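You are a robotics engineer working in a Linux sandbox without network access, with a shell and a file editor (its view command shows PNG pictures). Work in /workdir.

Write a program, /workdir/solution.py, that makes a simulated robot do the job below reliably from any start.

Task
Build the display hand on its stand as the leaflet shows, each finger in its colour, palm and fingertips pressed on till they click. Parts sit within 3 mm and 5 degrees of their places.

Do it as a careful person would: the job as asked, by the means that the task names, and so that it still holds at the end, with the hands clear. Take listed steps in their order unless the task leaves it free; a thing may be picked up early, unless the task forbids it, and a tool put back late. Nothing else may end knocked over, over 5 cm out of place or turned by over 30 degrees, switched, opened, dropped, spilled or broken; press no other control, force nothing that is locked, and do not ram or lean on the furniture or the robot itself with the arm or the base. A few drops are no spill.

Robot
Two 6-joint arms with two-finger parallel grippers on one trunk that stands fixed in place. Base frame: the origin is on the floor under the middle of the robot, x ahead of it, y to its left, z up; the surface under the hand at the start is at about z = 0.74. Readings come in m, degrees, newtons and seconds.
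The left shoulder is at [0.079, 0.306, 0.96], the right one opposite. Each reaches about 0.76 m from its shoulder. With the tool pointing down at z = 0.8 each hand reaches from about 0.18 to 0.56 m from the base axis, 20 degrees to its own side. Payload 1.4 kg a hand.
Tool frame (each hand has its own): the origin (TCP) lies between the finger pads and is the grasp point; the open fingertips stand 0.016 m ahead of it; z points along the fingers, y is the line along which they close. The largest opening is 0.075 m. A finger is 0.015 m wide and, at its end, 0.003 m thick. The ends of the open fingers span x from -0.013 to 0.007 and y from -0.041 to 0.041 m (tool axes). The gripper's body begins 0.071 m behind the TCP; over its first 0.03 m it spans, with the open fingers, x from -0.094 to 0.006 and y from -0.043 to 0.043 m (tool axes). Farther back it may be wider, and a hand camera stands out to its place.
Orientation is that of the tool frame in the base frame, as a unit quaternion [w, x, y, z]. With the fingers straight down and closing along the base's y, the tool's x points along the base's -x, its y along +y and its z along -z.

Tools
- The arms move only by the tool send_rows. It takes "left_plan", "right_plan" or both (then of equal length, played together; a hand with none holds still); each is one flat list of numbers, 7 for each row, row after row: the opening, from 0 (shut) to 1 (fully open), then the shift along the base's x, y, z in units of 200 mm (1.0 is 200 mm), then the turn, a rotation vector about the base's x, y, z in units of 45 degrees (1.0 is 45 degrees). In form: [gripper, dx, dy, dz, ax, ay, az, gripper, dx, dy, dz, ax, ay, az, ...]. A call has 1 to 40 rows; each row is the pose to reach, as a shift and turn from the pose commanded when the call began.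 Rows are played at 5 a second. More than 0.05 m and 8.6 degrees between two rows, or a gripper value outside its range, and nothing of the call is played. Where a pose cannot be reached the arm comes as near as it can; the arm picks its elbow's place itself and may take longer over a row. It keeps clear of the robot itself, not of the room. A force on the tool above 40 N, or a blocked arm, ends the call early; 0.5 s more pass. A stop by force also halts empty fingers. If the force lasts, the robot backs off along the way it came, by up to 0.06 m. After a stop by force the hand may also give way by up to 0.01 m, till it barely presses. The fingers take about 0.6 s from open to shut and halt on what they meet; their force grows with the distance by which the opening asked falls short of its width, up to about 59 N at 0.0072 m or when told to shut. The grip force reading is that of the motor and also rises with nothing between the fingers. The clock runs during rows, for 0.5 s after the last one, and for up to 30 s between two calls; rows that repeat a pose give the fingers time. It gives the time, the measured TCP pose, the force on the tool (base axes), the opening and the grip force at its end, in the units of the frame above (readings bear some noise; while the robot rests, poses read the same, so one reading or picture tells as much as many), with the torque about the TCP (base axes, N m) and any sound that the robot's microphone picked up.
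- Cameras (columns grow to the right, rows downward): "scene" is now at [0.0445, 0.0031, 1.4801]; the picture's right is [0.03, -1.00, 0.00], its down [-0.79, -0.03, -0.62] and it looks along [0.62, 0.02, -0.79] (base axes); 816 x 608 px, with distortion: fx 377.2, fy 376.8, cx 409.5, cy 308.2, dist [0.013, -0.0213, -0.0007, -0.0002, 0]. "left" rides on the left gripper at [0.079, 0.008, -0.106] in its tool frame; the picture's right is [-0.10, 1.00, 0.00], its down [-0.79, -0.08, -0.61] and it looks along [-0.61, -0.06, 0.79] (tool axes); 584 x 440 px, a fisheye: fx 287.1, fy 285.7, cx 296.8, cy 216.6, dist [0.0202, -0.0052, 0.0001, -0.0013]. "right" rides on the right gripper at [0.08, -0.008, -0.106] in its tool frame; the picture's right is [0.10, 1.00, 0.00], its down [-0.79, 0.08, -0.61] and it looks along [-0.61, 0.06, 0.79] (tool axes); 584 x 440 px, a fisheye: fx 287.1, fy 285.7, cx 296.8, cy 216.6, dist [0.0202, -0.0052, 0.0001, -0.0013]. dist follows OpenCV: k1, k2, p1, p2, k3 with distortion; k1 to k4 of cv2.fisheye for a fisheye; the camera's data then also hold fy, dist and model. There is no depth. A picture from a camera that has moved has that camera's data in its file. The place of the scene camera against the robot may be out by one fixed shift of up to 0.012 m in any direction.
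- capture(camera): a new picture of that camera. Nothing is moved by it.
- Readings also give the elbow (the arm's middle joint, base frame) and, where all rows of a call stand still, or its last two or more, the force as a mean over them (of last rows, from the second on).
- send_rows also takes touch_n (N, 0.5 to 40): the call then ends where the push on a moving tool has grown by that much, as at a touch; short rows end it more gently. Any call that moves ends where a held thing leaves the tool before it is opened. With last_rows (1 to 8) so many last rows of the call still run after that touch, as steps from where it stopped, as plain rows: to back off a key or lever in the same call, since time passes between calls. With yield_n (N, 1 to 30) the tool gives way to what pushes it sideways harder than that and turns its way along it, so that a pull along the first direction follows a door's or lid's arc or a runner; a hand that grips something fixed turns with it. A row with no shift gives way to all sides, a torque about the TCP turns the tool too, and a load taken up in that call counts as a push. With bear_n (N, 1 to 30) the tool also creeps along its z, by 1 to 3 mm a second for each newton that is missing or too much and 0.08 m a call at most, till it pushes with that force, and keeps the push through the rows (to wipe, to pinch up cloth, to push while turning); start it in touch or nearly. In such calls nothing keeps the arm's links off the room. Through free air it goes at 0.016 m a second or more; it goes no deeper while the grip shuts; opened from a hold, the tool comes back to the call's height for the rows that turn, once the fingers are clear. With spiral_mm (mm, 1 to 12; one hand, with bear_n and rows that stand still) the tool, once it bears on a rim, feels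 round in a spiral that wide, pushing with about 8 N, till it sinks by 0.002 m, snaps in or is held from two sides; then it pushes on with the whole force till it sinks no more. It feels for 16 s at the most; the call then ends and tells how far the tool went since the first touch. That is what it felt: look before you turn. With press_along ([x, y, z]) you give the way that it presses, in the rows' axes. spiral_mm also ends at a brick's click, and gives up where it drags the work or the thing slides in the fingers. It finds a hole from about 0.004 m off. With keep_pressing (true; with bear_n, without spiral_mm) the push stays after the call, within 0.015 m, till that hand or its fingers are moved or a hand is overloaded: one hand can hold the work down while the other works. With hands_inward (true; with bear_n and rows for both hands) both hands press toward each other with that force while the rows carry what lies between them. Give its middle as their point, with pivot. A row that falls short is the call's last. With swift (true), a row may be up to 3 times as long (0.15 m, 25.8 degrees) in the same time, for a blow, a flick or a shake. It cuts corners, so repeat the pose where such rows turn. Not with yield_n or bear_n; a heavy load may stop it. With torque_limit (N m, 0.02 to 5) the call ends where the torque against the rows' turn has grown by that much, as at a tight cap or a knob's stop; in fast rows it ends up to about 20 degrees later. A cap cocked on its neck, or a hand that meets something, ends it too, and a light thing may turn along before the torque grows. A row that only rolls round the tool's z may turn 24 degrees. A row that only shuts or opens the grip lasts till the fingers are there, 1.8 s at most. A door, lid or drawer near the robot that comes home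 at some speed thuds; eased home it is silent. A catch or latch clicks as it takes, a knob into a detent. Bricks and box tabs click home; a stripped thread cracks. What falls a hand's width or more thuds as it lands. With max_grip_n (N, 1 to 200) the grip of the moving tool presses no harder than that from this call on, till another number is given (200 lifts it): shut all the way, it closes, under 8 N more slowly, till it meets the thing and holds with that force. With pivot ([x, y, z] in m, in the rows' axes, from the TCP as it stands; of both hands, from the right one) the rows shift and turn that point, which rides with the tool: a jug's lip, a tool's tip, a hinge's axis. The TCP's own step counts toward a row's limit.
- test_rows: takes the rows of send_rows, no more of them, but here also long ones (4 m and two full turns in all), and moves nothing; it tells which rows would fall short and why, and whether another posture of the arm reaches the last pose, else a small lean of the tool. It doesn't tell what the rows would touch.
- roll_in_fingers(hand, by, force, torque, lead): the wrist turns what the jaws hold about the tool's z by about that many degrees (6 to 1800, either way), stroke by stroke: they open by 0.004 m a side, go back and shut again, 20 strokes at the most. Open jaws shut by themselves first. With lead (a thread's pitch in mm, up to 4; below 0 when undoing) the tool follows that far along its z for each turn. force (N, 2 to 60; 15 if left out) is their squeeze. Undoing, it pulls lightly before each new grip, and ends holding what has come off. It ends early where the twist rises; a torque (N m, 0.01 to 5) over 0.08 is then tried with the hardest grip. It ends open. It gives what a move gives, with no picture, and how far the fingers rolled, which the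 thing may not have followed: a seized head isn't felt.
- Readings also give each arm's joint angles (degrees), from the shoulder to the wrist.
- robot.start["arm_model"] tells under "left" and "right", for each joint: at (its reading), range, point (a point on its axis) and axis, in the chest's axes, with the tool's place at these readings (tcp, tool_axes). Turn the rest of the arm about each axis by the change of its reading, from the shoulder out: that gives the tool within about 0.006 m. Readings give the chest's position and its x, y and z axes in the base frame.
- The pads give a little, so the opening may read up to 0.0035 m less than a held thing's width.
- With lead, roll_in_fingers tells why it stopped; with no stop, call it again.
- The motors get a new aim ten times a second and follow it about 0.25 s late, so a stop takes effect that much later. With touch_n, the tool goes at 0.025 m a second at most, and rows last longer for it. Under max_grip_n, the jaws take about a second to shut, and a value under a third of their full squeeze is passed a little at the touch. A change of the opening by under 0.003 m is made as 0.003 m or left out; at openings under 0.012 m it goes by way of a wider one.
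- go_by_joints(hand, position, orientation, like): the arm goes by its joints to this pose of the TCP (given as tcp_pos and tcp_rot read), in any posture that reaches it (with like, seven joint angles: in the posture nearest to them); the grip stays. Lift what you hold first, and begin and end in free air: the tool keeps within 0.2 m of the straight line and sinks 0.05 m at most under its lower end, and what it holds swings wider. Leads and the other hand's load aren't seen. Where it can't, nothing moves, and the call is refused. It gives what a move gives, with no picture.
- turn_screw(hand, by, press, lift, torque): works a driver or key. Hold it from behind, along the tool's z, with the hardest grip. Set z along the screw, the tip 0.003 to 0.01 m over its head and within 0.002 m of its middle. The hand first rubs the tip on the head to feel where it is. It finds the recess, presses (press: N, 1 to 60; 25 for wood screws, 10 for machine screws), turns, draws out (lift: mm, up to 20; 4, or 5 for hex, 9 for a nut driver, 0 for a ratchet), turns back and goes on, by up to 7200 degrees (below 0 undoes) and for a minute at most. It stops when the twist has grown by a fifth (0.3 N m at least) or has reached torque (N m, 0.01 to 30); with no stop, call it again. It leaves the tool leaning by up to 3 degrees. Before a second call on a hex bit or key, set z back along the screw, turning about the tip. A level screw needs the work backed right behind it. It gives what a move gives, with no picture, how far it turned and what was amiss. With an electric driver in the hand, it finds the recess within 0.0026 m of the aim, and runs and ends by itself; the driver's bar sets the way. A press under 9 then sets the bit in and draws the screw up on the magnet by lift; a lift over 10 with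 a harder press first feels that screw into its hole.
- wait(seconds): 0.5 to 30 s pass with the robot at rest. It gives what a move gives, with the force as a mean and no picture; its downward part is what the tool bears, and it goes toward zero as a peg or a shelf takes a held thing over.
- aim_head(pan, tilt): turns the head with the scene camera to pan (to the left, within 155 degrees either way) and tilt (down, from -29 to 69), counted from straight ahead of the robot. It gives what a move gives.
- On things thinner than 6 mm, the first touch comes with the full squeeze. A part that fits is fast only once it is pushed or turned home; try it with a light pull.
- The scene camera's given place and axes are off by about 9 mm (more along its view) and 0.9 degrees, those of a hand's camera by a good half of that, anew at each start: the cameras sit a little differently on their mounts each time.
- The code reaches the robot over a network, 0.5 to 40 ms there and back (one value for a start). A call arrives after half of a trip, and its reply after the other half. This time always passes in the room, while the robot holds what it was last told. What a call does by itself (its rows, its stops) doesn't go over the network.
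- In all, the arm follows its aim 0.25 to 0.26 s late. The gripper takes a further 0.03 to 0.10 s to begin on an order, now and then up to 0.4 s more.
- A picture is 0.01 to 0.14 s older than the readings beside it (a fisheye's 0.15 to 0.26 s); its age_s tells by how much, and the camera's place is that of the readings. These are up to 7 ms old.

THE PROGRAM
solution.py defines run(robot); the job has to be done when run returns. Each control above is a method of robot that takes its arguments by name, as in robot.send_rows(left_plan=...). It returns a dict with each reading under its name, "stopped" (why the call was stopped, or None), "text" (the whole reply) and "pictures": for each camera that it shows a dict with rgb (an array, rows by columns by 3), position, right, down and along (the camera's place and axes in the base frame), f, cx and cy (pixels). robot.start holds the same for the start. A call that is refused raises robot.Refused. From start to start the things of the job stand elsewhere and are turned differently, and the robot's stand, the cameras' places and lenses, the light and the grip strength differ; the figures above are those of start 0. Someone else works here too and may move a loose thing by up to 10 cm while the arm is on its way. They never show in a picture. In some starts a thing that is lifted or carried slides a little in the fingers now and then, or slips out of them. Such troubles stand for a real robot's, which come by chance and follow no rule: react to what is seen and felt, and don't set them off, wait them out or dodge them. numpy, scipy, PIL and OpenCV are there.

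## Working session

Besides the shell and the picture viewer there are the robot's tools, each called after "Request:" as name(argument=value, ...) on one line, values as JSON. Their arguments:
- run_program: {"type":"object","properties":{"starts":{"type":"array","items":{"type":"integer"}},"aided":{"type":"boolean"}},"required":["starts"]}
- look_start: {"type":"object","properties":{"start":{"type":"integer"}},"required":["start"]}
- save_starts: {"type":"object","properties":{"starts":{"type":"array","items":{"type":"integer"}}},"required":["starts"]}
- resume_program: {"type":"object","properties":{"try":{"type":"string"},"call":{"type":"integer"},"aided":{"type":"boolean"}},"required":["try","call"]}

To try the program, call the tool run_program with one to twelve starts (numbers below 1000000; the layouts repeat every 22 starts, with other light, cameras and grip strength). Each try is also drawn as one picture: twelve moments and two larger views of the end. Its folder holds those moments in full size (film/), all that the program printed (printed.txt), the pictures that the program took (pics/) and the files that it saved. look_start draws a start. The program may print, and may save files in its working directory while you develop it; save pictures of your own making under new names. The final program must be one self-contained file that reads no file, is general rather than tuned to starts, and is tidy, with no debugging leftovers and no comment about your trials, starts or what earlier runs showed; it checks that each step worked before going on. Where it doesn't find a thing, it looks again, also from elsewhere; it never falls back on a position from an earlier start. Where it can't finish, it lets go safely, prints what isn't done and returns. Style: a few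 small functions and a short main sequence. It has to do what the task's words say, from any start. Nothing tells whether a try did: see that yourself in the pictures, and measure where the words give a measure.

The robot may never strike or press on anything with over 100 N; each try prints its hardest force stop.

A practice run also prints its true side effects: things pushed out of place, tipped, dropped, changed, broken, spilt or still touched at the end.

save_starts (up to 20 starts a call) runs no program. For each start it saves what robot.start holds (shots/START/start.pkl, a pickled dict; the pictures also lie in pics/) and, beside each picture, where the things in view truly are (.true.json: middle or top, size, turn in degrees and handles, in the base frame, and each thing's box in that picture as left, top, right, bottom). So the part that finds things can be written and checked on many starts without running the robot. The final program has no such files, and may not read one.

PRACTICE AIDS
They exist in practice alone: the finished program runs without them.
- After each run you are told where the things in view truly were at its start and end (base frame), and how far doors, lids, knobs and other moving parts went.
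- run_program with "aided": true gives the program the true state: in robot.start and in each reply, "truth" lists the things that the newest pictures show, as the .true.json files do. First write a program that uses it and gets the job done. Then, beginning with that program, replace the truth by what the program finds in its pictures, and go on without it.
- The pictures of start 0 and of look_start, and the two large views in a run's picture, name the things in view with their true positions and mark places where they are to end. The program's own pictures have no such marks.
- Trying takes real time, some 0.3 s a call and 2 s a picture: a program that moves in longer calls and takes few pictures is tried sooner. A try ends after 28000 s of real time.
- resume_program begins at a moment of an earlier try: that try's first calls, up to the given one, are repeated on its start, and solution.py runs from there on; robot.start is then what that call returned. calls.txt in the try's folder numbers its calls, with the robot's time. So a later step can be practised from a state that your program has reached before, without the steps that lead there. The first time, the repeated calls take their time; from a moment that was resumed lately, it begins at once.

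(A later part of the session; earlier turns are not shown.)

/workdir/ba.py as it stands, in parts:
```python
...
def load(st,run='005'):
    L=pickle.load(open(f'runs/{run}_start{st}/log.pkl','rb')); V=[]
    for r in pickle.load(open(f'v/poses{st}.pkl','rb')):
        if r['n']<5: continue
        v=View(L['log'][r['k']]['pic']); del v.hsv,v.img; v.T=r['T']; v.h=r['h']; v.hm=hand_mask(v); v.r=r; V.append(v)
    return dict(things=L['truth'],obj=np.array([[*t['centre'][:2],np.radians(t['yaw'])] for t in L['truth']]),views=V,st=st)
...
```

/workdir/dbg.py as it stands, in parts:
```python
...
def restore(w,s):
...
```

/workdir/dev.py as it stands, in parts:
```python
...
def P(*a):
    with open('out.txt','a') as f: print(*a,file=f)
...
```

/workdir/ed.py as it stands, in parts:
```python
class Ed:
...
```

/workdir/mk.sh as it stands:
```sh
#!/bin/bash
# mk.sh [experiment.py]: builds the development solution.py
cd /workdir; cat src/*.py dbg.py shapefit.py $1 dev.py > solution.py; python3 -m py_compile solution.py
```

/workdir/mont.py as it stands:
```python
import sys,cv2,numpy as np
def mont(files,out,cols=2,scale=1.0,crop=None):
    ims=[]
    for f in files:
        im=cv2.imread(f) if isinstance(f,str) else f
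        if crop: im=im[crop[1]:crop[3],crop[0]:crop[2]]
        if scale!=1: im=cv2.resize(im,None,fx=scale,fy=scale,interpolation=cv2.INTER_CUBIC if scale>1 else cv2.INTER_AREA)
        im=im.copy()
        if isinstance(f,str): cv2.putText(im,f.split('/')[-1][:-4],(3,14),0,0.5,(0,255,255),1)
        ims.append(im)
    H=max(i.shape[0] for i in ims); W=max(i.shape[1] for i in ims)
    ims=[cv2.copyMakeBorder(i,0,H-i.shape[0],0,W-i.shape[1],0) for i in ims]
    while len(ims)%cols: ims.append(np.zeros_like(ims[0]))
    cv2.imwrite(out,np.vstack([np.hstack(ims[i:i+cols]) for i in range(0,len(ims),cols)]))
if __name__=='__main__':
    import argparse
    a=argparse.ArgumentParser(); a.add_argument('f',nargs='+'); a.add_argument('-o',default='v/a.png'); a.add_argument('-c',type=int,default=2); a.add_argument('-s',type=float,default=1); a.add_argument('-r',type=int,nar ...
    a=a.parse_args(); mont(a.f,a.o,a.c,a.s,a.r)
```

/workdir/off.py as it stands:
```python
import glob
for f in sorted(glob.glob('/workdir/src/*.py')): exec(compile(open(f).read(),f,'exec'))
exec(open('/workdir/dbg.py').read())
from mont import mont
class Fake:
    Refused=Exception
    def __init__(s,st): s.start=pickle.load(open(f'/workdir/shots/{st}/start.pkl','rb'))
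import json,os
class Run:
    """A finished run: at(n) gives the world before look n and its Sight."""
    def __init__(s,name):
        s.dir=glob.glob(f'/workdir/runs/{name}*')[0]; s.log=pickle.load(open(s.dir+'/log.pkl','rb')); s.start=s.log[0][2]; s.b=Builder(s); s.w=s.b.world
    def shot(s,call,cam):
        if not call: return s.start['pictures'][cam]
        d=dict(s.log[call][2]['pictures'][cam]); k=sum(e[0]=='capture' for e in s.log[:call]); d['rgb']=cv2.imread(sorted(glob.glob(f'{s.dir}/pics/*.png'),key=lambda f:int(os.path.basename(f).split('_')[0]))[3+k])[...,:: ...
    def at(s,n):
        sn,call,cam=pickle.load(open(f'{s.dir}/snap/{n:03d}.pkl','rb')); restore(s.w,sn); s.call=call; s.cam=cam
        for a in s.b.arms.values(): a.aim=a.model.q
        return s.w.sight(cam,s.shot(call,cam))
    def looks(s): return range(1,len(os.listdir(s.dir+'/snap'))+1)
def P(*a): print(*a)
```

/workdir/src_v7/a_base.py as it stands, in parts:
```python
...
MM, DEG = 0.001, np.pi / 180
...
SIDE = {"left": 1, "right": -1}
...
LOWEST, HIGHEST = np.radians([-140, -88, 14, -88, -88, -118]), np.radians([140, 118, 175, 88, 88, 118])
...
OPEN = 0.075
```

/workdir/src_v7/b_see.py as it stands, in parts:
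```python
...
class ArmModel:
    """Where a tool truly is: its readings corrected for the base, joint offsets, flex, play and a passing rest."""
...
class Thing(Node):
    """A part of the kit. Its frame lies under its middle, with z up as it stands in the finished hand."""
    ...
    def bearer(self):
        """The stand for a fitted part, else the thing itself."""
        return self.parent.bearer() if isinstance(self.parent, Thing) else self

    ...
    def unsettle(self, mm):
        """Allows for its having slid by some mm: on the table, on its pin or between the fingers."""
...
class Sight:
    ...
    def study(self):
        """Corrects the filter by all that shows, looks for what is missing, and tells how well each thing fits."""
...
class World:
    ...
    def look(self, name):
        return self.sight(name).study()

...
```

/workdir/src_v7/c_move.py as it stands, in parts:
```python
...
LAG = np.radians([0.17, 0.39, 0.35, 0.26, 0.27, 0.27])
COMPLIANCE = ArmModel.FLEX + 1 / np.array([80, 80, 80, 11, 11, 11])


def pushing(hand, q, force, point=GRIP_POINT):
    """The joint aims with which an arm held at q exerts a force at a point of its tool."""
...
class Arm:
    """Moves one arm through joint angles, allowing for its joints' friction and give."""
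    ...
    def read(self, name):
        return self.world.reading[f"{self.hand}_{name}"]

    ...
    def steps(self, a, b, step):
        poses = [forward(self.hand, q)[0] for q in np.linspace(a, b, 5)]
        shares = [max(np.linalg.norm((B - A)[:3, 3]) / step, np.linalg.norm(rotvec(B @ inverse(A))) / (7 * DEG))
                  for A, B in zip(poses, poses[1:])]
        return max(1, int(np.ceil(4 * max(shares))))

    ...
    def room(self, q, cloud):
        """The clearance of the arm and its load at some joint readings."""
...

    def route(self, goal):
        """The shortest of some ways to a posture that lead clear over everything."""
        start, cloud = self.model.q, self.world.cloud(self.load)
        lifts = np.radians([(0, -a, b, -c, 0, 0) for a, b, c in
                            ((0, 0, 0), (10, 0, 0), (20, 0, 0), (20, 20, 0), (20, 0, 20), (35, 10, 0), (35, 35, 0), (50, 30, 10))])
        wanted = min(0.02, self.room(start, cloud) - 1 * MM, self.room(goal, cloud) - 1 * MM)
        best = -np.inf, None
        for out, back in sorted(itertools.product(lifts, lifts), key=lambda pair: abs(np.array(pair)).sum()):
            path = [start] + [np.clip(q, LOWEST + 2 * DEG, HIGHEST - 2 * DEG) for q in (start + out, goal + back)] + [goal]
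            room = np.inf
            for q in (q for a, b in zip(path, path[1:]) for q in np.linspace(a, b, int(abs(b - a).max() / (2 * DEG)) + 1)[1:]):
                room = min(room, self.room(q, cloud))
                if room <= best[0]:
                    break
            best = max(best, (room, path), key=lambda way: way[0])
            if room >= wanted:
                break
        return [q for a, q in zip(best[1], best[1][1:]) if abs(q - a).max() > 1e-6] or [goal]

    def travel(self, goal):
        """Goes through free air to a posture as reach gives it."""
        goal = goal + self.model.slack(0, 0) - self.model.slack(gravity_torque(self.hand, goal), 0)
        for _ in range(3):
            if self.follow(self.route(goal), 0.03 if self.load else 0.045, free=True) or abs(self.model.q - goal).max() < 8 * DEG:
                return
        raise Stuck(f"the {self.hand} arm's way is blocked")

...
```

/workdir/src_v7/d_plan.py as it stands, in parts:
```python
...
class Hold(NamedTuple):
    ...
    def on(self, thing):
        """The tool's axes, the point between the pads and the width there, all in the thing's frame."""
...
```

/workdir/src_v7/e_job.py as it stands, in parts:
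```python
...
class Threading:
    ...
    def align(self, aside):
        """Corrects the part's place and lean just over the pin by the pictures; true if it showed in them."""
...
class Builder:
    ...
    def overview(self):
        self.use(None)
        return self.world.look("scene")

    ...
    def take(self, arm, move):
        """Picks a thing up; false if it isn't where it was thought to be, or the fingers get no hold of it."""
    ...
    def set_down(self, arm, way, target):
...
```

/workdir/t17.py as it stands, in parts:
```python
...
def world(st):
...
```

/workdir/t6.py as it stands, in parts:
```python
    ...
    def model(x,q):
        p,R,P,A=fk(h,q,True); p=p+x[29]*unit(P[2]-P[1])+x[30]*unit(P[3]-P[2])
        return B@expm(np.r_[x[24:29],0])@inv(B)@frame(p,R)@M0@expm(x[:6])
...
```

```bash
cd /workdir && cat ed.py && python3 - <<'E'
from ed import Ed
import re
s=open('src/c_move.py').read()
a=s.index('    def route(self, goal):'); b=s.index('    def travel(self, goal):')
open('old_route.py','w').write('class OldArm:\n'+s[a:b])
new='''    def route(self, goal):
        """The shortest of some ways to a posture that keep well clear of everything, else the one that lacks least room."""
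        def lacks(q):
            wanted = min([0.02] + [room + MM * abs(q - end).max() / DEG for end, room in ends])
            return (max(wanted - self.room(q, cloud), 0) / (4 * MM)) ** 2

        start, cloud = self.model.q, self.world.cloud(self.load)
        ends = [(q, max(self.room(q, cloud) - 1 * MM, 0)) for q in (start, goal)]
        least, best = np.inf, None
        for out, back in sorted(itertools.product(LIFTS, LIFTS), key=lambda pair: abs(np.array(pair)).sum()):
            path = [start] + [np.clip(q, LOWEST + 2 * DEG, HIGHEST - 2 * DEG) for q in (start + out, goal + back)] + [goal]
            postures = (q for a, b in zip(path, path[1:]) for q in np.linspace(a, b, int(abs(b - a).max() / (2 * DEG)) + 1)[1:])
            for lack in itertools.accumulate(map(lacks, postures), initial=0):
                if lack > least - 1:
                    break
            else:
                least, best = lack, path
        return [q for a, q in zip(best, best[1:]) if abs(q - a).max() > 1e-6] or [goal]

'''
s=s[:a]+new+s[b:]
s=s.replace('''COMPLIANCE = ArmModel.FLEX + 1 / np.array([80, 80, 80, 11, 11, 11])
''','''COMPLIANCE = ArmModel.FLEX + 1 / np.array([80, 80, 80, 11, 11, 11])
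LIFTS = np.radians([(0, -a, b, -c, 0, 0) for a, b, c in
                    ((0, 0, 0), (10, 0, 0), (20, 0, 0), (20, 20, 0), (20, 0, 20), (35, 10, 0), (35, 35, 0), (50, 30, 10))])
''')
open('src/c_move.py','w').write(s)
E
cat > t71.py <<'E'
exec(open('off.py').read()); exec(open('old_route.py').read())
for name in sys.argv[1:]:
  for d in sorted(glob.glob(f'runs/{name}*')):
    R=Run(os.path.basename(d)); S=[pickle.load(open(f'{d}/snap/{n:03d}.pkl','rb')) for n in R.looks()]; res=[]
    for i in range(len(S)-1):
        for h in SIDE:
            q0,q1=S[i][0]['arms'][h]['q'],S[i+1][0]['arms'][h]['q']
            if abs(q0-q1).max()<20*DEG: continue
            restore(R.w,copy.deepcopy(S[i][0]) if 0 else S[i][0]); arm=R.b.arms[h]; arm.load=next((t for t in R.w.things.values() if t.parent is arm.model),None); arm.opening=S[i+1][0]['rest']['reading'][h+'_width']
            if arm.load and not any(v['parent']==h for v in S[i+1][0]['things'].values()): continue
            cloud=R.w.cloud(arm.load); row=[i,arm.room(q0,cloud)/MM,arm.room(q1,cloud)/MM]
            for f in (OldArm.route,Arm.route):
                t=time.process_time(); p=[q0]+f(arm,q1); t=time.process_time()-t
                qs=[q for a,b in zip(p,p[1:]) for q in np.linspace(a,b,int(abs(b-a).max()/(1*DEG))+2) if min(abs(q-q0).max(),abs(q-q1).max())>12*DEG]
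                row+=[min((arm.room(q,cloud) for q in qs),default=.03)/MM,sum(arm.steps(a,b,.04) for a,b in zip(p,p[1:])),t]
            res.append(row)
    res=np.array(res); print(d,len(res),'old min %.1f rows %d t %.1f | new min %.1f rows %d t %.1f max t %.1f'%(res[:,3].min(),res[:,4].sum(),res[:,5].sum(),res[:,6].min(),res[:,7].sum(),res[:,8].sum(),res[:,8].max()),flush=True)
    for r in res[(res[:,3]<8)|(res[:,6]<10)]: print('    ',r)
E
(OMP_NUM_THREADS=1 python3 t71.py 036 > t71a.txt 2>&1 &  OMP_NUM_THREADS=1 python3 t71.py 037 > t71b.txt 2>&1; wait); cat t71a.txt t71b.txt
```

```text
class Ed:
    def __init__(s,p): s.p='/workdir/'+p; s.s=open(s.p).read()
    def __call__(s,a,b):
        assert s.s.count(a)==1,(s.s.count(a),a); s.s=s.s.replace(a,b); open(s.p,'w').write(s.s); return s
    def between(s,a,b,new):
        i=s.s.index(a); j=s.s.index(b,i+1); s.s=s.s[:i]+new+s.s[j:]; open(s.p,'w').write(s.s); return s
runs/036_start44 73 old min -2.5 rows 1375 t 6.5 | new min 17.6 rows 1374 t 8.7 max t 2.2
     [12.   30.   -9.55 -2.51 27.    0.03 30.   30.    2.21]
runs/036_start46 69 old min 4.4 rows 1112 t 3.7 | new min 19.1 rows 1107 t 4.2 max t 0.8
     [110.    30.     6.45   4.44  24.     0.33  23.01  28.     0.79]
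runs/036_start49 75 old min 13.4 rows 1448 t 7.0 | new min 19.1 rows 1441 t 6.9 max t 0.9
runs/036_start53 58 old min 11.0 rows 943 t 5.3 | new min 17.6 rows 938 t 5.8 max t 1.3
runs/036_start56 76 old min 15.0 rows 1479 t 8.1 | new min 16.9 rows 1458 t 7.9 max t 1.4
runs/036_start57 69 old min 13.8 rows 1151 t 5.9 | new min 16.4 rows 1149 t 5.9 max t 1.0
runs/036_start58 80 old min 5.4 rows 1448 t 7.1 | new min 16.9 rows 1459 t 7.7 max t 2.0
     [138.    30.     6.15   5.62  20.     0.12  29.13  25.     0.21]
     [144.     5.46  30.     5.41  24.     0.12  22.94  29.     0.24]
runs/036_start59 73 old min 11.9 rows 1251 t 5.3 | new min 19.1 rows 1253 t 5.5 max t 1.0
runs/036_start63 72 old min 7.8 rows 1258 t 7.5 | new min 17.1 rows 1265 t 8.1 max t 1.6
     [161.     6.76  30.     7.77  18.     0.07  30.    19.     0.1 ]
runs/036_start64 73 old min 13.1 rows 1319 t 5.3 | new min 16.3 rows 1322 t 5.3 max t 0.4
runs/036_start65 73 old min 10.9 rows 1265 t 5.1 | new min 17.2 rows 1262 t 7.6 max t 2.1
runs/036_start82 73 old min 7.0 rows 1310 t 5.7 | new min 19.9 rows 1307 t 6.8 max t 0.9
     [134.     5.93  17.07   6.99  18.     0.43  28.07  22.     0.86]
runs/037_start45 73 old min 4.0 rows 1226 t 5.7 | new min 14.4 rows 1233 t 6.5 max t 0.5
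     [72.   30.    4.9   3.99  9.    0.03 20.23 11.    0.08]
runs/037_start47 69 old min 11.2 rows 1303 t 6.9 | new min 18.9 rows 1317 t 9.9 max t 2.0
runs/037_start48 76 old min 13.8 rows 1261 t 7.5 | new min 17.8 rows 1260 t 7.5 max t 1.2
runs/037_start50 69 old min 10.7 rows 1295 t 6.0 | new min 19.1 rows 1294 t 5.8 max t 1.5
runs/037_start51 75 old min 4.8 rows 1297 t 6.9 | new min 16.7 rows 1295 t 7.2 max t 1.2
     [13.    3.56  4.42  6.5  13.    0.03 22.23 15.    0.08]
     [64.    2.9  18.64  4.78 14.    0.16 18.43 16.    0.23]
     [138.     9.77   5.05   7.42  14.     0.08  20.5   16.     0.13]
runs/037_start52 66 old min 10.1 rows 1129 t 5.1 | new min 18.6 rows 1132 t 5.6 max t 1.2
runs/037_start54 58 old min 8.0 rows 971 t 3.9 | new min 17.8 rows 974 t 4.3 max t 0.8
     [145.     7.78  30.     7.98  17.     0.06  30.    19.     0.1 ]
runs/037_start55 65 old min 6.8 rows 1099 t 6.1 | new min 15.7 rows 1101 t 7.2 max t 1.9
     [109.    30.     6.47   6.75  24.     0.36  22.53  24.     0.85]
runs/037_start61 68 old min 7.3 rows 1253 t 5.8 | new min 17.2 rows 1250 t 7.2 max t 1.1
     [127.     2.8   12.68   7.32  18.     0.17  23.09  24.     0.61]
runs/037_start62 66 old min 8.2 rows 1092 t 6.3 | new min 16.9 rows 1088 t 6.7 max t 1.2
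runs/037_start78 68 old min 19.0 rows 1282 t 6.6 | new min 16.9 rows 1268 t 6.4 max t 1.4
runs/037_start85 78 old min 13.3 rows 1461 t 6.7 | new min 16.8 rows 1467 t 7.2 max t 1.7
```

```bash
cd /workdir && sed -n 1,60p runs/037_start45/out.txt | cut -c1-170; cat > t72.py <<'E'
exec(open('off.py').read())
import re
for name in sys.argv[1:]:
  for d in sorted(glob.glob(f'runs/{name}*')):
    R=Run(os.path.basename(d)); moves=[]; st=0
    for l in open(d+'/out.txt'):
        if l.startswith('MOVE'): cur=[l[5:40].split(' cost')[0],[]]; st=1 if ' seat ' in l else 0
        elif l.startswith('  took') and st==1: st=2
        elif l.startswith('  look') and st==2: cur[1].append(int(l.split()[1]))
        elif l.startswith('   dip') and st==2: moves.append(cur); st=0
    out=[]
    for nm,looks in moves:
        row=[]
        for n in looks[:3]:
            s=R.at(n); f=s.study(); stand=R.w.things['stand']; v=[x for t,x in f.items() if t.bearer() is stand]
            row.append((R.cam[0],len(v),round(max(v,default=0),2)))
        out.append((max(r[2] for r in row[:2]),nm,row))
    print(d,[o for o in sorted(out)[:2]],flush=True)
E
(OMP_NUM_THREADS=1 python3 t72.py 036 > t71a.txt 2>&1 &  OMP_NUM_THREADS=1 python3 t72.py 037 > t71b.txt 2>&1; wait); cat t71a.txt t71b.txt | sed 's/np.float64//g'
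```

```text
  look 1 call 3 s 18 min 0.77 d 0.0 0.00
  look 2 call 5 l 9 min 0.83 d 12.4 2.76
  look 3 call 7 l 8 min 0.75 d 7.4 0.89
  look 4 call 9 l 8 min 0.85 d 2.9 0.49
  look 5 call 11 l 9 min 0.76 d 1.5 0.23
  look 6 call 14 r 6 min 0.93 d 13.1 5.35
  look 7 call 16 r 7 min 0.82 d 9.1 0.90
  look 8 call 18 r 5 min 0.85 d 2.4 0.36
  look 9 call 20 r 4 min 0.81 d 0.5 0.23
MOVE cuff l0 seat 0 cost 0.3 0.2 h 0 from [0.26 0.22] call 20
  look 10 call 23 l 5 min 0.70 d 2.6 0.17
  look 11 call 25 l 5 min 0.69 d 0.3 0.11
   nudge [2.32 0.69] rot 0.7
  look 12 call 29 l 6 min 0.51 d 0.2 0.05 held 0.84 d[-0.07 -0.   -0.05] [-0.13  0.84 -0.27]
  took width 0.0527
  look 13 call 31 l 7 min 0.62 d 0.8 0.09 held 0.85 d[0.02 0.08 0.07] [-0.33 -0.35 -0.44]
  look 14 call 33 l 7 min 0.69 d 0.1 0.03 held 0.84 d[-0.05  0.03  0.02] [-0.09 -0.21 -0.18]
   nudge [2.3  1.78 1.61 0.6 ] rot 0.3
  look 15 call 37 l 7 min 0.71 d 0.5 0.11 held 0.85 d[-0.02  0.01  0.02] [-0.05 -0.15 -0.13]
   nudge [0.61] rot 0.4
   dip [-1.11 -0.17 -4.06]
  in (0, 0) [-0.72 -0.36 -0.19] [0.9, 0.8, 0.9]
  look 16 call 43 l 7 min 0.52 d 0.2 0.05
  SEATED cuff [0.22 0.37 0.73] call 43
   true cuff [487.  61. 766.] yaw 12.0 tilt 0 z [754. 778.] | est-true [ 5.05 13.58  0.77] tilt 0.1
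  look 17 call 45 l 7 min 0.45 d 2.2 0.42
  seen [] z [13.85] fit [0.67]
MOVE wrist ring r30 seat 0 cost 0.8 0.6 h 0 from [ 0.29 -0.3 ] call 45
  look 18 call 48 r 5 min 0.91 d 1.2 0.24
  look 19 call 50 r 4 min 0.92 d 0.3 0.06
   nudge [1.22] rot 0.2
  look 20 call 53 r 6 min 0.60 d 0.4 0.06 held 0.95 d[ 0.29  0.01 -0.2 ] [ 0.27  0.33 -0.22]
  took width 0.036
  look 21 call 56 r 7 min 0.91 d 1.3 0.32 held 0.95 d[ 0.07  0.01 -0.08] [ 0.   -0.11 -0.03]
  look 22 call 58 r 8 min 0.64 d 1.1 0.12 held 0.94 d[ 0.   -0.01  0.04] [ 0.03 -0.04  0.02]
   nudge [3.12 0.37] rot 0.5
  look 23 call 60 r 8 min 0.67 d 0.2 0.04 held 0.90 d[-0.07 -0.    0.11] [-0.01 -0.24 -0.07]
   nudge [0.5] rot 0.6
   dip [-0.37 -0.7  -4.69]
  in (0, 0) [ 0.05 -0.54  4.49] [0.5, 0.9, 1.4]
  look 24 call 66 r 8 min 0.63 d 0.6 0.04
  SEATED wrist ring [-0.01  0.12 -0.58] call 66
   true wrist ring [488.  61. 785.] yaw -66.0 tilt 0 z [778. 792.] | est-true [ 4.53 13.36 -0.5 ] tilt 0.2
  look 25 call 70 l 10 min 0.52 d 0.6 0.21
  seen [] z [37.66] fit [0.83]
MOVE palm l40 seat 0 cost 0.2 0.3 h 0 from [ 0.47 -0.13] call 70
  look 26 call 72 l 3 min 0.81 d 1.1 0.17
  look 27 call 74 l 3 min 0.82 d 1.9 0.28
   nudge [1.74 1.37] rot 0.7
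  look 28 call 78 l 2 min 0.86 d 1.1 0.17 held 0.86 d[-1.78 -0.04  0.34] [ 0.06 -0.23  0.11]
  took width 0.0051
  look 29 call 80 l 4 min 0.89 d 0.4 0.09 held 0.89 d[ 0.1  -0.27 -0.1 ] [-0.06  0.31 -0.18]
  look 30 call 82 l 4 min 0.84 d 0.2 0.03 held 0.84 d[ 0.11  0.02 -0.14] [-0.06  0.12  0.01]
  look 31 call 83 s 13 min 0.78 d 0.0 0.00 held 0.79 d[ 0.33  0.06 -0.45] [-0.02  0.11  0.03]
   nudge [4.05 0.39] rot 0.7
  look 32 call 85 l 4 min 0.88 d 0.2 0.02 held 0.88 d[-0.28  0.01  0.26] [-0.02 -0.16  0.03]
  look 33 call 86 s 15 min 0.47 d 0.0 0.00 held 0.86 d[ 0.19  0.01 -0.22] [-0.    0.08  0.01]
   nudge [0.57] rot 0.6
   dip [ 0.01 -0.49 -3.44]
   wiggle [ -3.72  -3.49 -13.59]
runs/036_start44 [(0, 'palm r40 seat 0', [('r', 0, 0), ('r', 0, 0), ('s', 1, (0.9))]), ((0.75), 'fingertip 1 l90 seat -62', [('l', 2, (0.75)), ('l', 2, (0.72)), ('s', 5, (0.88))])]
runs/036_start46 [((0.59), 'long red segment r40 seat -36', [('r', 2, (0.55)), ('r', 2, (0.59)), ('r', 2, (0.61))]), ((0.84), 'fingertip 5 l-50 seat -36', [('l', 5, (0.84)), ('l', 7, (0.82)), ('s', 7, (0.94))])]
runs/036_start49 [((0.82), 'cuff l0 seat 0', [('l', 1, (0.82)), ('l', 1, (0.76)), ('l', 1, (0.78))]), ((0.82), 'fingertip 1 l70 seat -12', [('l', 3, (0.82)), ('l', 4, (0.76)), ('s', 4, (0.86))])]
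runs/036_start53 [((0.79), 'fingertip 2 r60 seat 12', [('r', 6, (0.78)), ('r', 6, (0.79)), ('s', 4, (0.91))]), ((0.82), 'fingertip 3 l-70 seat -36', [('l', 5, (0.82)), ('l', 6, (0.82)), ('s', 8, (0.89))])]
runs/036_start56 [(0, 'palm r40 seat 0', [('r', 0, 0), ('r', 0, 0), ('s', 1, (0.93))]), ((0.74), 'fingertip 2 r70 seat -12', [('r', 2, (0.73)), ('r', 3, (0.74)), ('s', 0, 0)])]
runs/036_start57 [(0, 'palm r40 seat 0', [('r', 0, 0), ('r', 0, 0), ('s', 1, (0.87))]), ((0.78), 'fingertip 5 r-60 seat 36', [('r', 4, (0.76)), ('r', 4, (0.78)), ('s', 6, (0.91))])]
runs/036_start58 [((0.63), 'long red segment l40 seat -36', [('l', 2, (0.59)), ('l', 2, (0.63)), ('l', 2, (0.6))]), ((0.73), 'long yellow segment l40 seat -12 co', [('l', 2, (0.72)), ('l', 2, (0.73)), ('l', 2, (0.7))])]
runs/036_start59 [((0.8), 'fingertip 4 l80 seat -62', [('l', 1, (0.8)), ('l', 1, (0.62)), ('s', 8, (0.84))]), ((0.83), 'fingertip 5 l60 seat -12', [('l', 4, (0.83)), ('l', 3, (0.81)), ('s', 7, (0.82))])]
runs/036_start63 [(0, 'palm r40 seat 0', [('r', 0, 0), ('r', 0, 0), ('s', 2, (0.9))]), ((0.81), 'long red segment l30 seat -36', [('l', 3, (0.8)), ('l', 3, (0.81)), ('l', 3, (0.78))])]
runs/036_start64 [((0.68), 'fingertip 3 l60 seat -36', [('l', 2, (0.68)), ('l', 1, (0.67)), ('s', 1, (0.93))]), ((0.72), 'fingertip 5 r70 seat 12', [('r', 2, (0.72)), ('r', 3, (0.65)), ('s', 0, 0)])]
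runs/036_start65 [((0.81), 'fingertip 1 l40 seat 36', [('l', 4, (0.8)), ('l', 3, (0.81)), ('s', 3, (0.95))]), ((0.82), 'fingertip 5 l60 seat -12', [('l', 2, (0.82)), ('l', 4, (0.81)), ('s', 0, 0)])]
runs/036_start82 [((0.76), 'fingertip 1 l90 seat -36', [('l', 1, (0.52)), ('l', 2, (0.76)), ('s', 5, (0.88))]), ((0.81), 'fingertip 3 l60 seat -12', [('l', 3, (0.79)), ('l', 3, (0.81)), ('s', 6, (0.92))])]
runs/037_start45 [(0, 'palm l40 seat 0', [('l', 0, 0), ('l', 0, 0), ('s', 1, (0.93))]), ((0.89), 'long green segment l20 seat 12', [('l', 5, (0.88)), ('l', 6, (0.89)), ('l', 5, (0.9))])]
runs/037_start47 [(0, 'fingertip 4 r90 seat 36', [('r', 0, 0), ('r', 0, 0), ('s', 8, (0.91))]), ((0.69), 'palm l10 seat 0', [('l', 2, (0.67)), ('l', 2, (0.69)), ('s', 1, (0.94))])]
runs/037_start48 [((0.64), 'fingertip 1 r90 seat 36', [('r', 2, (0.64)), ('r', 1, (0.5)), ('s', 5, (0.94))]), ((0.74), 'fingertip 5 r70 seat 12', [('r', 1, (0.61)), ('r', 2, (0.74)), ('s', 5, (0.95))])]
runs/037_start50 [((0.79), 'fingertip 2 l70 seat -12', [('l', 3, (0.79)), ('l', 3, (0.77)), ('s', 5, (0.91))]), ((0.82), 'long orange segment l30 seat -62 co', [('l', 2, (0.82)), ('l', 2, (0.74))])]
runs/037_start51 [((0.82), 'fingertip 3 l-60 seat -36', [('l', 3, (0.82)), ('l', 5, (0.82)), ('s', 5, (0.91))]), ((0.83), 'cuff l0 seat 0', [('l', 1, (0.79)), ('l', 1, (0.83)), ('l', 1, (0.83))])]
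runs/037_start52 [((0.64), 'fingertip 2 r60 seat -36', [('r', 2, (0.64)), ('r', 1, (0.57)), ('s', 4, (0.92))]), ((0.65), 'long red segment r40 seat -36', [('r', 1, (0.58)), ('r', 2, (0.65))])]
runs/037_start54 [(0, 'palm r40 seat 0', [('r', 0, 0), ('r', 0, 0), ('s', 1, (0.8))]), ((0.81), 'fingertip 3 r70 seat 12', [('r', 1, (0.81)), ('r', 3, (0.74)), ('s', 1, (0.94))])]
runs/037_start55 [(0, 'palm r40 seat 0', [('r', 0, 0), ('r', 0, 0), ('s', 1, (0.94))]), ((0.8), 'fingertip 1 r70 seat 12', [('r', 3, (0.69)), ('r', 3, (0.8)), ('s', 4, (0.92))])]
runs/037_start61 [(0, 'palm r30 seat 0', [('r', 0, 0), ('r', 0, 0), ('s', 1, (0.97))]), ((0.71), 'long yellow segment r40 seat -12 co', [('r', 2, (0.68)), ('r', 2, (0.71)), ('r', 2, (0.67))])]
runs/037_start62 [((0.8), 'fingertip 3 l60 seat 12', [('l', 2, (0.8)), ('l', 2, (0.75)), ('s', 6, (0.88))]), ((0.82), 'long orange segment l30 seat -62 co', [('l', 2, (0.82)), ('l', 2, (0.76)), ('l', 2, (0.75))])]
runs/037_start78 [(0, 'palm l40 seat 0', [('l', 0, 0), ('l', 0, 0), ('s', 1, (0.92))]), ((0.72), 'fingertip 2 r70 seat -12', [('r', 3, (0.72)), ('r', 3, (0.71)), ('s', 0, 0)])]
runs/037_start85 [((0.71), 'long orange segment r50 seat -62 co', [('r', 1, (0.71)), ('r', 1, (0.68)), ('r', 1, (0.72))]), ((0.85), 'cuff l0 seat 0', [('l', 1, (0.83)), ('l', 1, (0.85)), ('l', 1, (0.86))])]
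```

```bash
cd /workdir && python3 - <<'E'
from ed import Ed
e=Ed('src/e_job.py')
e('''        """Corrects the part's place and lean just over the pin by the pictures; true if it showed in them."""
        for _ in range(4):
            self.thing.unsettle(0.3)
            shows = [self.thing in self.arm.world.look(camera) for camera in [self.arm.hand] + ["scene"] * self.seat.clicks]
''','''        """Corrects the part's place and lean just over the pin by the pictures; true if they showed enough to go on."""
        shown = set()
        for _ in range(4):
            self.thing.unsettle(0.3)
            shown.update(*map(self.arm.world.look, [self.arm.hand] + ["scene"] * self.seat.clicks))
''')
e('''        return any(shows)
''','''        return (self.thing.round or self.thing in shown) and self.seat.support.bearer() in map(Thing.bearer, shown)
''')
e("if not self.align(aside) and not self.thing.round:","if not self.align(aside):")
e('''                    self.set_down(arm, move.take, move.take.place.T)
''','''                    self.set_down(arm, move.take, move.take.place.T)
                    self.overview()
''')
E
ls e*.py; cat e43.py; cat where.json
```

```text
e1.py
e2.py
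e3.py
e30.py
e4.py
e40.py
e41.py
e42.py
e43.py
ed.py
exp_head.py
exec(open('/workdir/res.py').read())
def EXPERIMENT(robot):
    import json; run,look,nsteps=json.load(open('/workdir/where.json'))
    b=resumed(robot,run,look)
    if any(a.load for a in b.arms.values()):
        th=threading_of(b); a=th.arm; t=a.load
        ok=any(th.attempt(aside,0) for aside in SEARCH)
        a.release(5*MM); t.put(th.seat.support,th.target,[.4,.4,2,.5,.5,0]); a.rise(.03); b.world.look(a.hand); tell(b.world,t)
    for seats in [s for s in leaflet(b.things) if b.empty(s)][:nsteps]: b.do_step(seats)
["029_start5",24,1]
```

```bash
cd /workdir && cat > e50.py <<'E'
def EXPERIMENT(robot):
    rng=np.random.default_rng(int(abs(robot.start['left_tcp_pos'][0])*1e4)); left=[3]; armed=[False]
    real=robot.r
    class Inj:
        def __getattr__(s,n): return getattr(real,n)
        def send_rows(s,**kw):
            if armed[0]:
                armed[0]=False; k,v=next(iter(kw.items())); rows=np.reshape(v,(-1,7)); i=rng.integers(0,max(1,len(rows)-8))
                rows[i:i+3,0]=min(1,(armed[1]+.012)/OPEN); kw={k:rows.ravel().tolist()}; P('  INJECT slip row',i,'of',len(rows))
            return real.send_rows(**kw)
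    robot.r=Inj(); armed.append(0)
    tr=Arm.travel
    def travel(s,goal):
        if s.load and s.load.round and left[0] and abs(goal-s.model.q).max()>25*DEG and rng.random()<.17: left[0]-=1; armed[:]=True,s.span
        return tr(s,goal)
    Arm.travel=travel
    _run0(robot)
_run0=run
E
./mk.sh e50.py
```

```text
(no output)
```

Request:
run_program(starts=[66,67,68,69,70,71,72,73], aided=true)

```text
start 66: the program ran to its end; ended at 987 s after 499 calls; force stops 0; side effects: none; picture: runs/041_start66/film.png
truly, at the start (base frame, m): hand stand middle [0.476, -0.042, 0.777], turned -95.0 degrees; cuff middle [0.325, 0.005, 0.752], turned -53.0 degrees; wrist ring middle [0.423, -0.303, 0.747], turned 41.0 degrees; long finger segment middle [0.346, -0.074, 0.757], turned 131.0 degrees; long finger segment middle [0.562, -0.266, 0.755], turned -97.0 degrees; short finger segment middle [0.488, -0.18, 0.749], turned 12.0 degrees; long finger segment middle [0.416, -0.158, 0.758], turned -103.0 degrees; short finger segment middle [0.46, 0.37, 0.751], turned -42.0 degrees; long finger segment middle [0.369, 0.114, 0.756], turned -92.0 degrees; short finger segment middle [0.421, -0.418, 0.749], turned 13.0 degrees; long finger segment middle [0.366, -0.266, 0.752], turned -19.0 degrees; short finger segment middle [0.427, 0.234, 0.747], turned -82.0 degrees; palm middle [0.629, -0.149, 0.809], turned -69.0 degrees; fingertip middle [0.36, 0.375, 0.749], turned -177.0 degrees; fingertip middle [0.506, 0.138, 0.749], turned -61.0 degrees; fingertip middle [0.442, 0.131, 0.749], turned 160.0 degrees
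truly, at the end (base frame, m): hand stand middle [0.476, -0.042, 0.777], turned -95.0 degrees; cuff middle [0.475, -0.042, 0.766], turned 31.0 degrees; wrist ring middle [0.476, -0.042, 0.785], turned 175.0 degrees; long finger segment middle [0.48, 0.02, 0.846], turned 122.0 degrees; long finger segment middle [0.478, -0.006, 0.878], turned -40.0 degrees; short finger segment middle [0.478, -0.006, 0.903], turned 65.0 degrees; long finger segment middle [0.476, -0.03, 0.881], turned -87.0 degrees; short finger segment middle [0.476, -0.03, 0.91], turned -89.0 degrees; long finger segment middle [0.475, -0.054, 0.879], turned -84.0 degrees; short finger segment middle [0.475, -0.054, 0.904], turned 79.0 degrees; long finger segment middle [0.473, -0.077, 0.875], turned 18.0 degrees; short finger segment middle [0.473, -0.078, 0.895], turned -88.0 degrees; palm middle [0.476, -0.029, 0.862], turned -94.0 degrees; fingertip middle [0.475, -0.054, 0.924], turned -96.0 degrees; fingertip middle [0.48, 0.019, 0.873], turned 100.0 degrees; fingertip middle [0.478, -0.006, 0.922], turned 87.0 degrees

start 67: the program ran to its end; ended at 1019 s after 517 calls; force stops 0; side effects: none; picture: runs/041_start67/film.png
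truly, at the start (base frame, m): hand stand middle [0.488, 0.061, 0.777], turned -105.0 degrees; cuff middle [0.258, 0.207, 0.752], turned 49.0 degrees; wrist ring middle [0.284, -0.314, 0.747], turned -3.0 degrees; long finger segment middle [0.329, 0.384, 0.757], turned 54.0 degrees; long finger segment middle [0.375, -0.109, 0.755], turned 160.0 degrees; short finger segment middle [0.612, 0.034, 0.749], turned 83.0 degrees; long finger segment middle [0.391, 0.046, 0.758], turned -75.0 degrees; short finger segment middle [0.517, 0.346, 0.751], turned -158.0 degrees; long finger segment middle [0.489, 0.475, 0.756], turned -113.0 degrees; short finger segment middle [0.544, -0.333, 0.749], turned -98.0 degrees; long finger segment middle [0.369, 0.185, 0.752], turned 158.0 degrees; short finger segment middle [0.483, 0.209, 0.747], turned 66.0 degrees; palm middle [0.463, -0.131, 0.809], turned -76.0 degrees; fingertip middle [0.265, 0.32, 0.749], turned -75.0 degrees; fingertip middle [0.519, -0.214, 0.749], turned -126.0 degrees; fingertip middle [0.367, 0.342, 0.749], turned 94.0 degrees
truly, at the end (base frame, m): hand stand middle [0.488, 0.061, 0.777], turned -105.0 degrees; cuff middle [0.487, 0.061, 0.766], turned 14.0 degrees; wrist ring middle [0.488, 0.061, 0.785], turned -19.0 degrees; long finger segment middle [0.504, 0.12, 0.846], turned 135.0 degrees; long finger segment middle [0.497, 0.095, 0.878], turned 127.0 degrees; short finger segment middle [0.477, 0.37, 0.749], turned 131.0 degrees; long finger segment middle [0.491, 0.072, 0.881], turned -111.0 degrees; short finger segment middle [0.491, 0.072, 0.91], turned -173.0 degrees; long finger segment middle [0.485, 0.049, 0.879], turned -174.0 degrees; short finger segment middle [0.485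, 0.05, 0.904], turned -24.0 degrees; long finger segment middle [0.479, 0.026, 0.875], turned 159.0 degrees; short finger segment middle [0.479, 0.026, 0.895], turned 1.0 degrees; palm middle [0.491, 0.073, 0.862], turned -105.0 degrees; fingertip middle [0.497, 0.095, 0.922], turned -7.0 degrees; fingertip middle [0.485, 0.049, 0.924], turned -91.0 degrees; fingertip middle [0.504, 0.12, 0.873], turned 122.0 degrees

start 68: the program ran to its end; ended at 934 s after 500 calls; force stops 0; side effects: none; picture: runs/041_start68/film.png
truly, at the start (base frame, m): hand stand middle [0.28, 0.19, 0.777], turned -88.0 degrees; cuff middle [0.395, 0.394, 0.752], turned -140.0 degrees; wrist ring middle [0.324, -0.311, 0.747], turned -162.0 degrees; long finger segment middle [0.387, 0.221, 0.757], turned -164.0 degrees; long finger segment middle [0.593, -0.085, 0.755], turned 12.0 degrees; short finger segment middle [0.311, 0.003, 0.749], turned 37.0 degrees; long finger segment middle [0.45, -0.032, 0.758], turned 74.0 degrees; short finger segment middle [0.404, 0.112, 0.751], turned -128.0 degrees; long finger segment middle [0.379, 0.036, 0.756], turned -85.0 degrees; short finger segment middle [0.616, -0.271, 0.749], turned -129.0 degrees; long finger segment middle [0.463, 0.072, 0.752], turned 67.0 degrees; short finger segment middle [0.459, 0.126, 0.747], turned -92.0 degrees; palm middle [0.484, -0.202, 0.809], turned -88.0 degrees; fingertip middle [0.506, 0.015, 0.749], turned 143.0 degrees; fingertip middle [0.56, -0.13, 0.749], turned 157.0 degrees; fingertip middle [0.383, 0.502, 0.749], turned 151.0 degrees
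truly, at the end (base frame, m): hand stand middle [0.28, 0.19, 0.777], turned -88.0 degrees; cuff middle [0.28, 0.191, 0.766], turned 163.0 degrees; wrist ring middle [0.28, 0.191, 0.785], turned -118.0 degrees; long finger segment middle [0.277, 0.252, 0.846], turned -101.0 degrees; long finger segment middle [0.279, 0.226, 0.878], turned 94.0 degrees; short finger segment middle [0.278, 0.226, 0.903], turned -6.0 degrees; long finger segment middle [0.279, 0.203, 0.881], turned 45.0 degrees; short finger segment middle [0.28, 0.202, 0.91], turned -99.0 degrees; long finger segment middle [0.281, 0.178, 0.879], turned -99.0 degrees; short finger segment middle [0.607, -0.196, 0.749], turned -116.0 degrees; long finger segment middle [0.282, 0.155, 0.875], turned 39.0 degrees; short finger segment middle [0.281, 0.154, 0.895], turned -155.0 degrees; palm middle [0.279, 0.203, 0.862], turned -88.0 degrees; fingertip middle [0.279, 0.226, 0.922], turned -70.0 degrees; fingertip middle [0.281, 0.154, 0.913], turned -40.0 degrees; fingertip middle [0.278, 0.252, 0.873], turned 92.0 degrees

start 69: the program ran to its end; ended at 1150 s after 587 calls; force stops 0; side effects: none; picture: runs/041_start69/film.png
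truly, at the start (base frame, m): hand stand middle [0.433, 0.188, 0.777], turned -25.0 degrees; cuff middle [0.264, 0.237, 0.752], turned -35.0 degrees; wrist ring middle [0.342, -0.098, 0.747], turned 42.0 degrees; long finger segment middle [0.34, 0.045, 0.757], turned -154.0 degrees; long finger segment middle [0.25, -0.271, 0.755], turned 179.0 degrees; short finger segment middle [0.391, 0.301, 0.749], turned 57.0 degrees; long finger segment middle [0.44, -0.08, 0.758], turned -81.0 degrees; short finger segment middle [0.303, 0.362, 0.751], turned -162.0 degrees; long finger segment middle [0.559, 0.306, 0.756], turned -63.0 degrees; short finger segment middle [0.395, -0.05, 0.749], turned 78.0 degrees; long finger segment middle [0.389, -0.273, 0.752], turned 51.0 degrees; short finger segment middle [0.535, 0.349, 0.747], turned -161.0 degrees; palm middle [0.478, -0.182, 0.809], turned -123.0 degrees; fingertip middle [0.474, 0.043, 0.749], turned -61.0 degrees; fingertip middle [0.336, -0.211, 0.749], turned 32.0 degrees; fingertip middle [0.238, 0.114, 0.749], turned -122.0 degrees
truly, at the end (base frame, m): hand stand middle [0.433, 0.188, 0.777], turned -25.0 degrees; cuff middle [0.433, 0.188, 0.766], turned 17.0 degrees; wrist ring middle [0.433, 0.188, 0.785], turned 162.0 degrees; long finger segment middle [0.378, 0.214, 0.846], turned -139.0 degrees; long finger segment middle [0.4, 0.203, 0.878], turned 27.0 degrees; short finger segment middle [0.401, 0.204, 0.903], turned 36.0 degrees; long finger segment middle [0.422, 0.193, 0.881], turned -48.0 degrees; short finger segment middle [0.422, 0.194, 0.91], turned 132.0 degrees; long finger segment middle [0.444, 0.183, 0.879], turned -90.0 degrees; short finger segment middle [0.444, 0.183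, 0.904], turned 91.0 degrees; long finger segment middle [0.466, 0.173, 0.875], turned 64.0 degrees; short finger segment middle [0.466, 0.173, 0.895], turned 158.0 degrees; palm middle [0.422, 0.193, 0.862], turned -25.0 degrees; fingertip middle [0.422, 0.193, 0.931], turned 91.0 degrees; fingertip middle [0.378, 0.214, 0.873], turned 169.0 degrees; fingertip middle [0.444, 0.183, 0.924], turned 18.0 degrees

start 70: the program ran to its end; ended at 1175 s after 592 calls; force stops 0; side effects: none; picture: runs/041_start70/film.png
truly, at the start (base frame, m): hand stand middle [0.48, 0.046, 0.777], turned -113.0 degrees; cuff middle [0.313, 0.123, 0.752], turned -56.0 degrees; wrist ring middle [0.75, -0.041, 0.747], turned -101.0 degrees; long finger segment middle [0.638, 0.184, 0.757], turned -162.0 degrees; long finger segment middle [0.601, 0.084, 0.755], turned 84.0 degrees; short finger segment middle [0.453, 0.406, 0.749], turned -59.0 degrees; long finger segment middle [0.289, -0.073, 0.758], turned 179.0 degrees; short finger segment middle [0.527, 0.302, 0.751], turned 110.0 degrees; long finger segment middle [0.542, 0.237, 0.756], turned 114.0 degrees; short finger segment middle [0.401, -0.074, 0.749], turned 129.0 degrees; long finger segment middle [0.436, -0.394, 0.752], turned 35.0 degrees; short finger segment middle [0.555, 0.409, 0.747], turned -151.0 degrees; palm middle [0.589, -0.086, 0.809], turned -89.0 degrees; fingertip middle [0.428, 0.231, 0.749], turned 140.0 degrees; fingertip middle [0.443, -0.073, 0.749], turned -5.0 degrees; fingertip middle [0.334, 0.422, 0.749], turned 168.0 degrees
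truly, at the end (base frame, m): hand stand middle [0.48, 0.046, 0.777], turned -113.0 degrees; cuff middle [0.48, 0.046, 0.766], turned -149.0 degrees; wrist ring middle [0.48, 0.046, 0.785], turned -83.0 degrees; long finger segment middle [0.504, 0.103, 0.846], turned 130.0 degrees; long finger segment middle [0.494, 0.08, 0.878], turned 65.0 degrees; short finger segment middle [0.494, 0.08, 0.903], turned -115.0 degrees; long finger segment middle [0.485, 0.057, 0.881], turned 93.0 degrees; short finger segment middle [0.485, 0.057, 0.91], turned 58.0 degrees; long finger segment middle [0.475, 0.035, 0.879], turned 91.0 degrees; short finger segment middle [0.475, 0.036, 0.904], turned 163.0 degrees; long finger segment middle [0.466, 0.013, 0.875], turned 105.0 degrees; short finger segment middle [0.466, 0.013, 0.895], turned 102.0 degrees; palm middle [0.485, 0.058, 0.862], turned -113.0 degrees; fingertip middle [0.504, 0.103, 0.874], turned 85.0 degrees; fingertip middle [0.476, 0.035, 0.924], turned 173.0 degrees; fingertip middle [0.494, 0.08, 0.922], turned 81.0 degrees

start 71: the program ran to its end; ended at 949 s after 476 calls; force stops 0; side effects: hand yellow1 on the floor; picture: runs/041_start71/film.png
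truly, at the start (base frame, m): hand stand middle [0.513, 0.081, 0.777], turned 153.0 degrees; cuff middle [0.415, 0.21, 0.752], turned -85.0 degrees; wrist ring middle [0.369, -0.227, 0.747], turned -161.0 degrees; long finger segment middle [0.595, 0.247, 0.757], turned -173.0 degrees; long finger segment middle [0.506, -0.03, 0.755], turned 52.0 degrees; short finger segment middle [0.393, 0.512, 0.749], turned 71.0 degrees; long finger segment middle [0.564, -0.195, 0.758], turned -167.0 degrees; short finger segment middle [0.534, 0.266, 0.751], turned -126.0 degrees; long finger segment middle [0.351, 0.286, 0.756], turned -97.0 degrees; short finger segment middle [0.318, 0.042, 0.749], turned -131.0 degrees; long finger segment middle [0.303, 0.145, 0.752], turned -138.0 degrees; short finger segment middle [0.371, 0.367, 0.747], turned -177.0 degrees; palm middle [0.693, -0.026, 0.809], turned -125.0 degrees; fingertip middle [0.328, 0.202, 0.749], turned 55.0 degrees; fingertip middle [0.424, -0.138, 0.749], turned -22.0 degrees; fingertip middle [0.385, 0.06, 0.749], turned 61.0 degrees
truly, at the end (base frame, m): hand stand middle [0.513, 0.081, 0.777], turned 153.0 degrees; cuff middle [0.513, 0.081, 0.766], turned -11.0 degrees; wrist ring middle [0.513, 0.081, 0.785], turned -102.0 degrees; long finger segment middle [0.457, 0.109, 0.846], turned 160.0 degrees; long finger segment middle [0.481, 0.097, 0.878], turned 98.0 degrees; short finger segment middle [0.48, 0.097, 0.903], turned 15.0 degrees; long finger segment middle [0.502, 0.086, 0.881], turned -134.0 degrees; long finger segment middle [0.523, 0.075, 0.879], turned 176.0 degrees; short finger segment middle [0.523, 0.075, 0.904], turned -115.0 degrees; long finger segment middle [0.544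, 0.065, 0.875], turned -64.0 degrees; short finger segment middle [0.544, 0.064, 0.895], turned -178.0 degrees; palm middle [0.501, 0.087, 0.862], turned -27.0 degrees; fingertip middle [0.481, 0.097, 0.922], turned 154.0 degrees; fingertip middle [0.545, 0.064, 0.913], turned -88.0 degrees; fingertip middle [0.502, 0.086, 0.931], turned 168.0 degrees; fingertip middle [0.523, 0.076, 0.924], turned -132.0 degrees

start 72: the program ran to its end; ended at 984 s after 535 calls; force stops 1, the hardest at 40 N; side effects: none; picture: runs/041_start72/film.png
truly, at the start (base frame, m): hand stand middle [0.493, 0.051, 0.777], turned 136.0 degrees; cuff middle [0.448, 0.212, 0.752], turned 66.0 degrees; wrist ring middle [0.336, -0.036, 0.747], turned 174.0 degrees; long finger segment middle [0.3, -0.228, 0.757], turned 94.0 degrees; long finger segment middle [0.351, -0.114, 0.755], turned -161.0 degrees; short finger segment middle [0.399, 0.298, 0.749], turned 156.0 degrees; long finger segment middle [0.527, -0.313, 0.758], turned 173.0 degrees; short finger segment middle [0.384, 0.4, 0.751], turned 86.0 degrees; long finger segment middle [0.556, 0.346, 0.756], turned -24.0 degrees; short finger segment middle [0.613, -0.061, 0.749], turned -94.0 degrees; long finger segment middle [0.479, -0.116, 0.752], turned -136.0 degrees; short finger segment middle [0.278, 0.037, 0.747], turned -178.0 degrees; palm middle [0.555, -0.124, 0.809], turned -82.0 degrees; fingertip middle [0.335, 0.075, 0.749], turned -103.0 degrees; fingertip middle [0.453, -0.203, 0.749], turned -15.0 degrees; fingertip middle [0.342, 0.275, 0.749], turned 38.0 degrees
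truly, at the end (base frame, m): hand stand middle [0.493, 0.051, 0.777], turned 136.0 degrees; cuff middle [0.493, 0.051, 0.766], turned 175.0 degrees; wrist ring middle [0.493, 0.051, 0.785], turned -65.0 degrees; long finger segment middle [0.449, 0.093, 0.846], turned 110.0 degrees; long finger segment middle [0.467, 0.076, 0.878], turned -128.0 degrees; short finger segment middle [0.467, 0.076, 0.903], turned 115.0 degrees; long finger segment middle [0.485, 0.059, 0.881], turned -172.0 degrees; short finger segment middle [0.485, 0.059, 0.91], turned -9.0 degrees; long finger segment middle [0.501, 0.042, 0.879], turned -69.0 degrees; short finger segment middle [0.501, 0.043, 0.904], turned -33.0 degrees; long finger segment middle [0.519, 0.026, 0.875], turned -137.0 degrees; short finger segment middle [0.519, 0.026, 0.895], turned -159.0 degrees; palm middle [0.484, 0.06, 0.862], turned -44.0 degrees; fingertip middle [0.467, 0.076, 0.922], turned 135.0 degrees; fingertip middle [0.519, 0.026, 0.913], turned -90.0 degrees; fingertip middle [0.448, 0.094, 0.873], turned 138.0 degrees
 ~~~~~~~~~~~~~^^^^^^^^^^^^^^^^^^^^^^^^^^^^^^^^^^^^^^^^^^^^^^^^^^^^^
  File "solution.py", line 1869, in g
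    try: r=f(s,*a,**k)
           ~^^^^^^^^^^
  File "solution.py", line 1025, in push
    self.send([pushing(self.hand, q, -f * UP) for f in (0.9 * force, force, 0.97 * force, 1.5)], 0, 0.025)
               ~~~~~~~^^^^^^^^^^^^^^^^^^^^^^^
  File "solution.py", line 888, in pushing
    T, points, axes = forward(hand, q)
                      ~~~~~~~^^^^^^^^^
  File "solution.py", line 85, in forward
    R = turn(z=q[0])
               ~^^^
TypeError: 'NoneType' object is not subscriptable

start 73: the program ran to its end; ended at 551 s after 279 calls; force stops 0; side effects: none; picture: runs/041_start73/film.png
truly, at the start (base frame, m): hand stand middle [0.464, 0.005, 0.777], turned 106.0 degrees; cuff middle [0.326, 0.224, 0.752], turned -119.0 degrees; wrist ring middle [0.337, -0.211, 0.747], turned -117.0 degrees; long finger segment middle [0.511, 0.224, 0.757], turned 177.0 degrees; long finger segment middle [0.5, -0.272, 0.755], turned -32.0 degrees; short finger segment middle [0.254, -0.138, 0.749], turned -162.0 degrees; long finger segment middle [0.223, 0.086, 0.758], turned -35.0 degrees; short finger segment middle [0.352, 0.036, 0.751], turned 167.0 degrees; long finger segment middle [0.403, 0.373, 0.756], turned 22.0 degrees; short finger segment middle [0.325, -0.404, 0.749], turned -18.0 degrees; long finger segment middle [0.353, -0.031, 0.752], turned 164.0 degrees; short finger segment middle [0.248, 0.003, 0.747], turned -97.0 degrees; palm middle [0.592, -0.161, 0.809], turned -93.0 degrees; fingertip middle [0.273, 0.293, 0.749], turned -75.0 degrees; fingertip middle [0.198, -0.099, 0.749], turned 150.0 degrees; fingertip middle [0.466, 0.192, 0.749], turned -159.0 degrees
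truly, at the end (base frame, m): hand stand middle [0.464, 0.005, 0.777], turned 106.0 degrees; cuff middle [0.464, 0.005, 0.766], turned -42.0 degrees; wrist ring middle [0.464, 0.005, 0.785], turned 153.0 degrees; long finger segment middle [0.447, 0.064, 0.846], turned 150.0 degrees; long finger segment middle [0.454, 0.04, 0.878], turned -2.0 degrees; short finger segment middle [0.254, -0.138, 0.749], turned -162.0 degrees; short finger segment middle [0.363, 0.046, 0.751], turned -127.0 degrees; long finger segment middle [0.467, -0.006, 0.879], turned -67.0 degrees; short finger segment middle [0.325, -0.404, 0.749], turned -18.0 degrees; long finger segment middle [0.278, -0.063, 0.75], turned -152.0 degrees; short finger segment middle [0.248, 0.003, 0.747], turned -97.0 degrees; palm middle [0.461, 0.017, 0.862], turned -74.0 degrees; fingertip middle [0.273, 0.293, 0.749], turned -75.0 degrees; fingertip middle [0.392, -0.331, 0.748], turned -45.0 degrees; fingertip middle [0.466, 0.192, 0.749], turned -159.0 degrees; fingertip middle [0.3, -0.312, 0.749], turned -136.0 degrees
Stopped: the long yellow segment can't be found. Not fitted: long yellow segment, long purple segment, short red segment, short yellow segment, short green segment, short purple segment, fingertip, fingertip, fingertip, fingertip, fingertip.
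```

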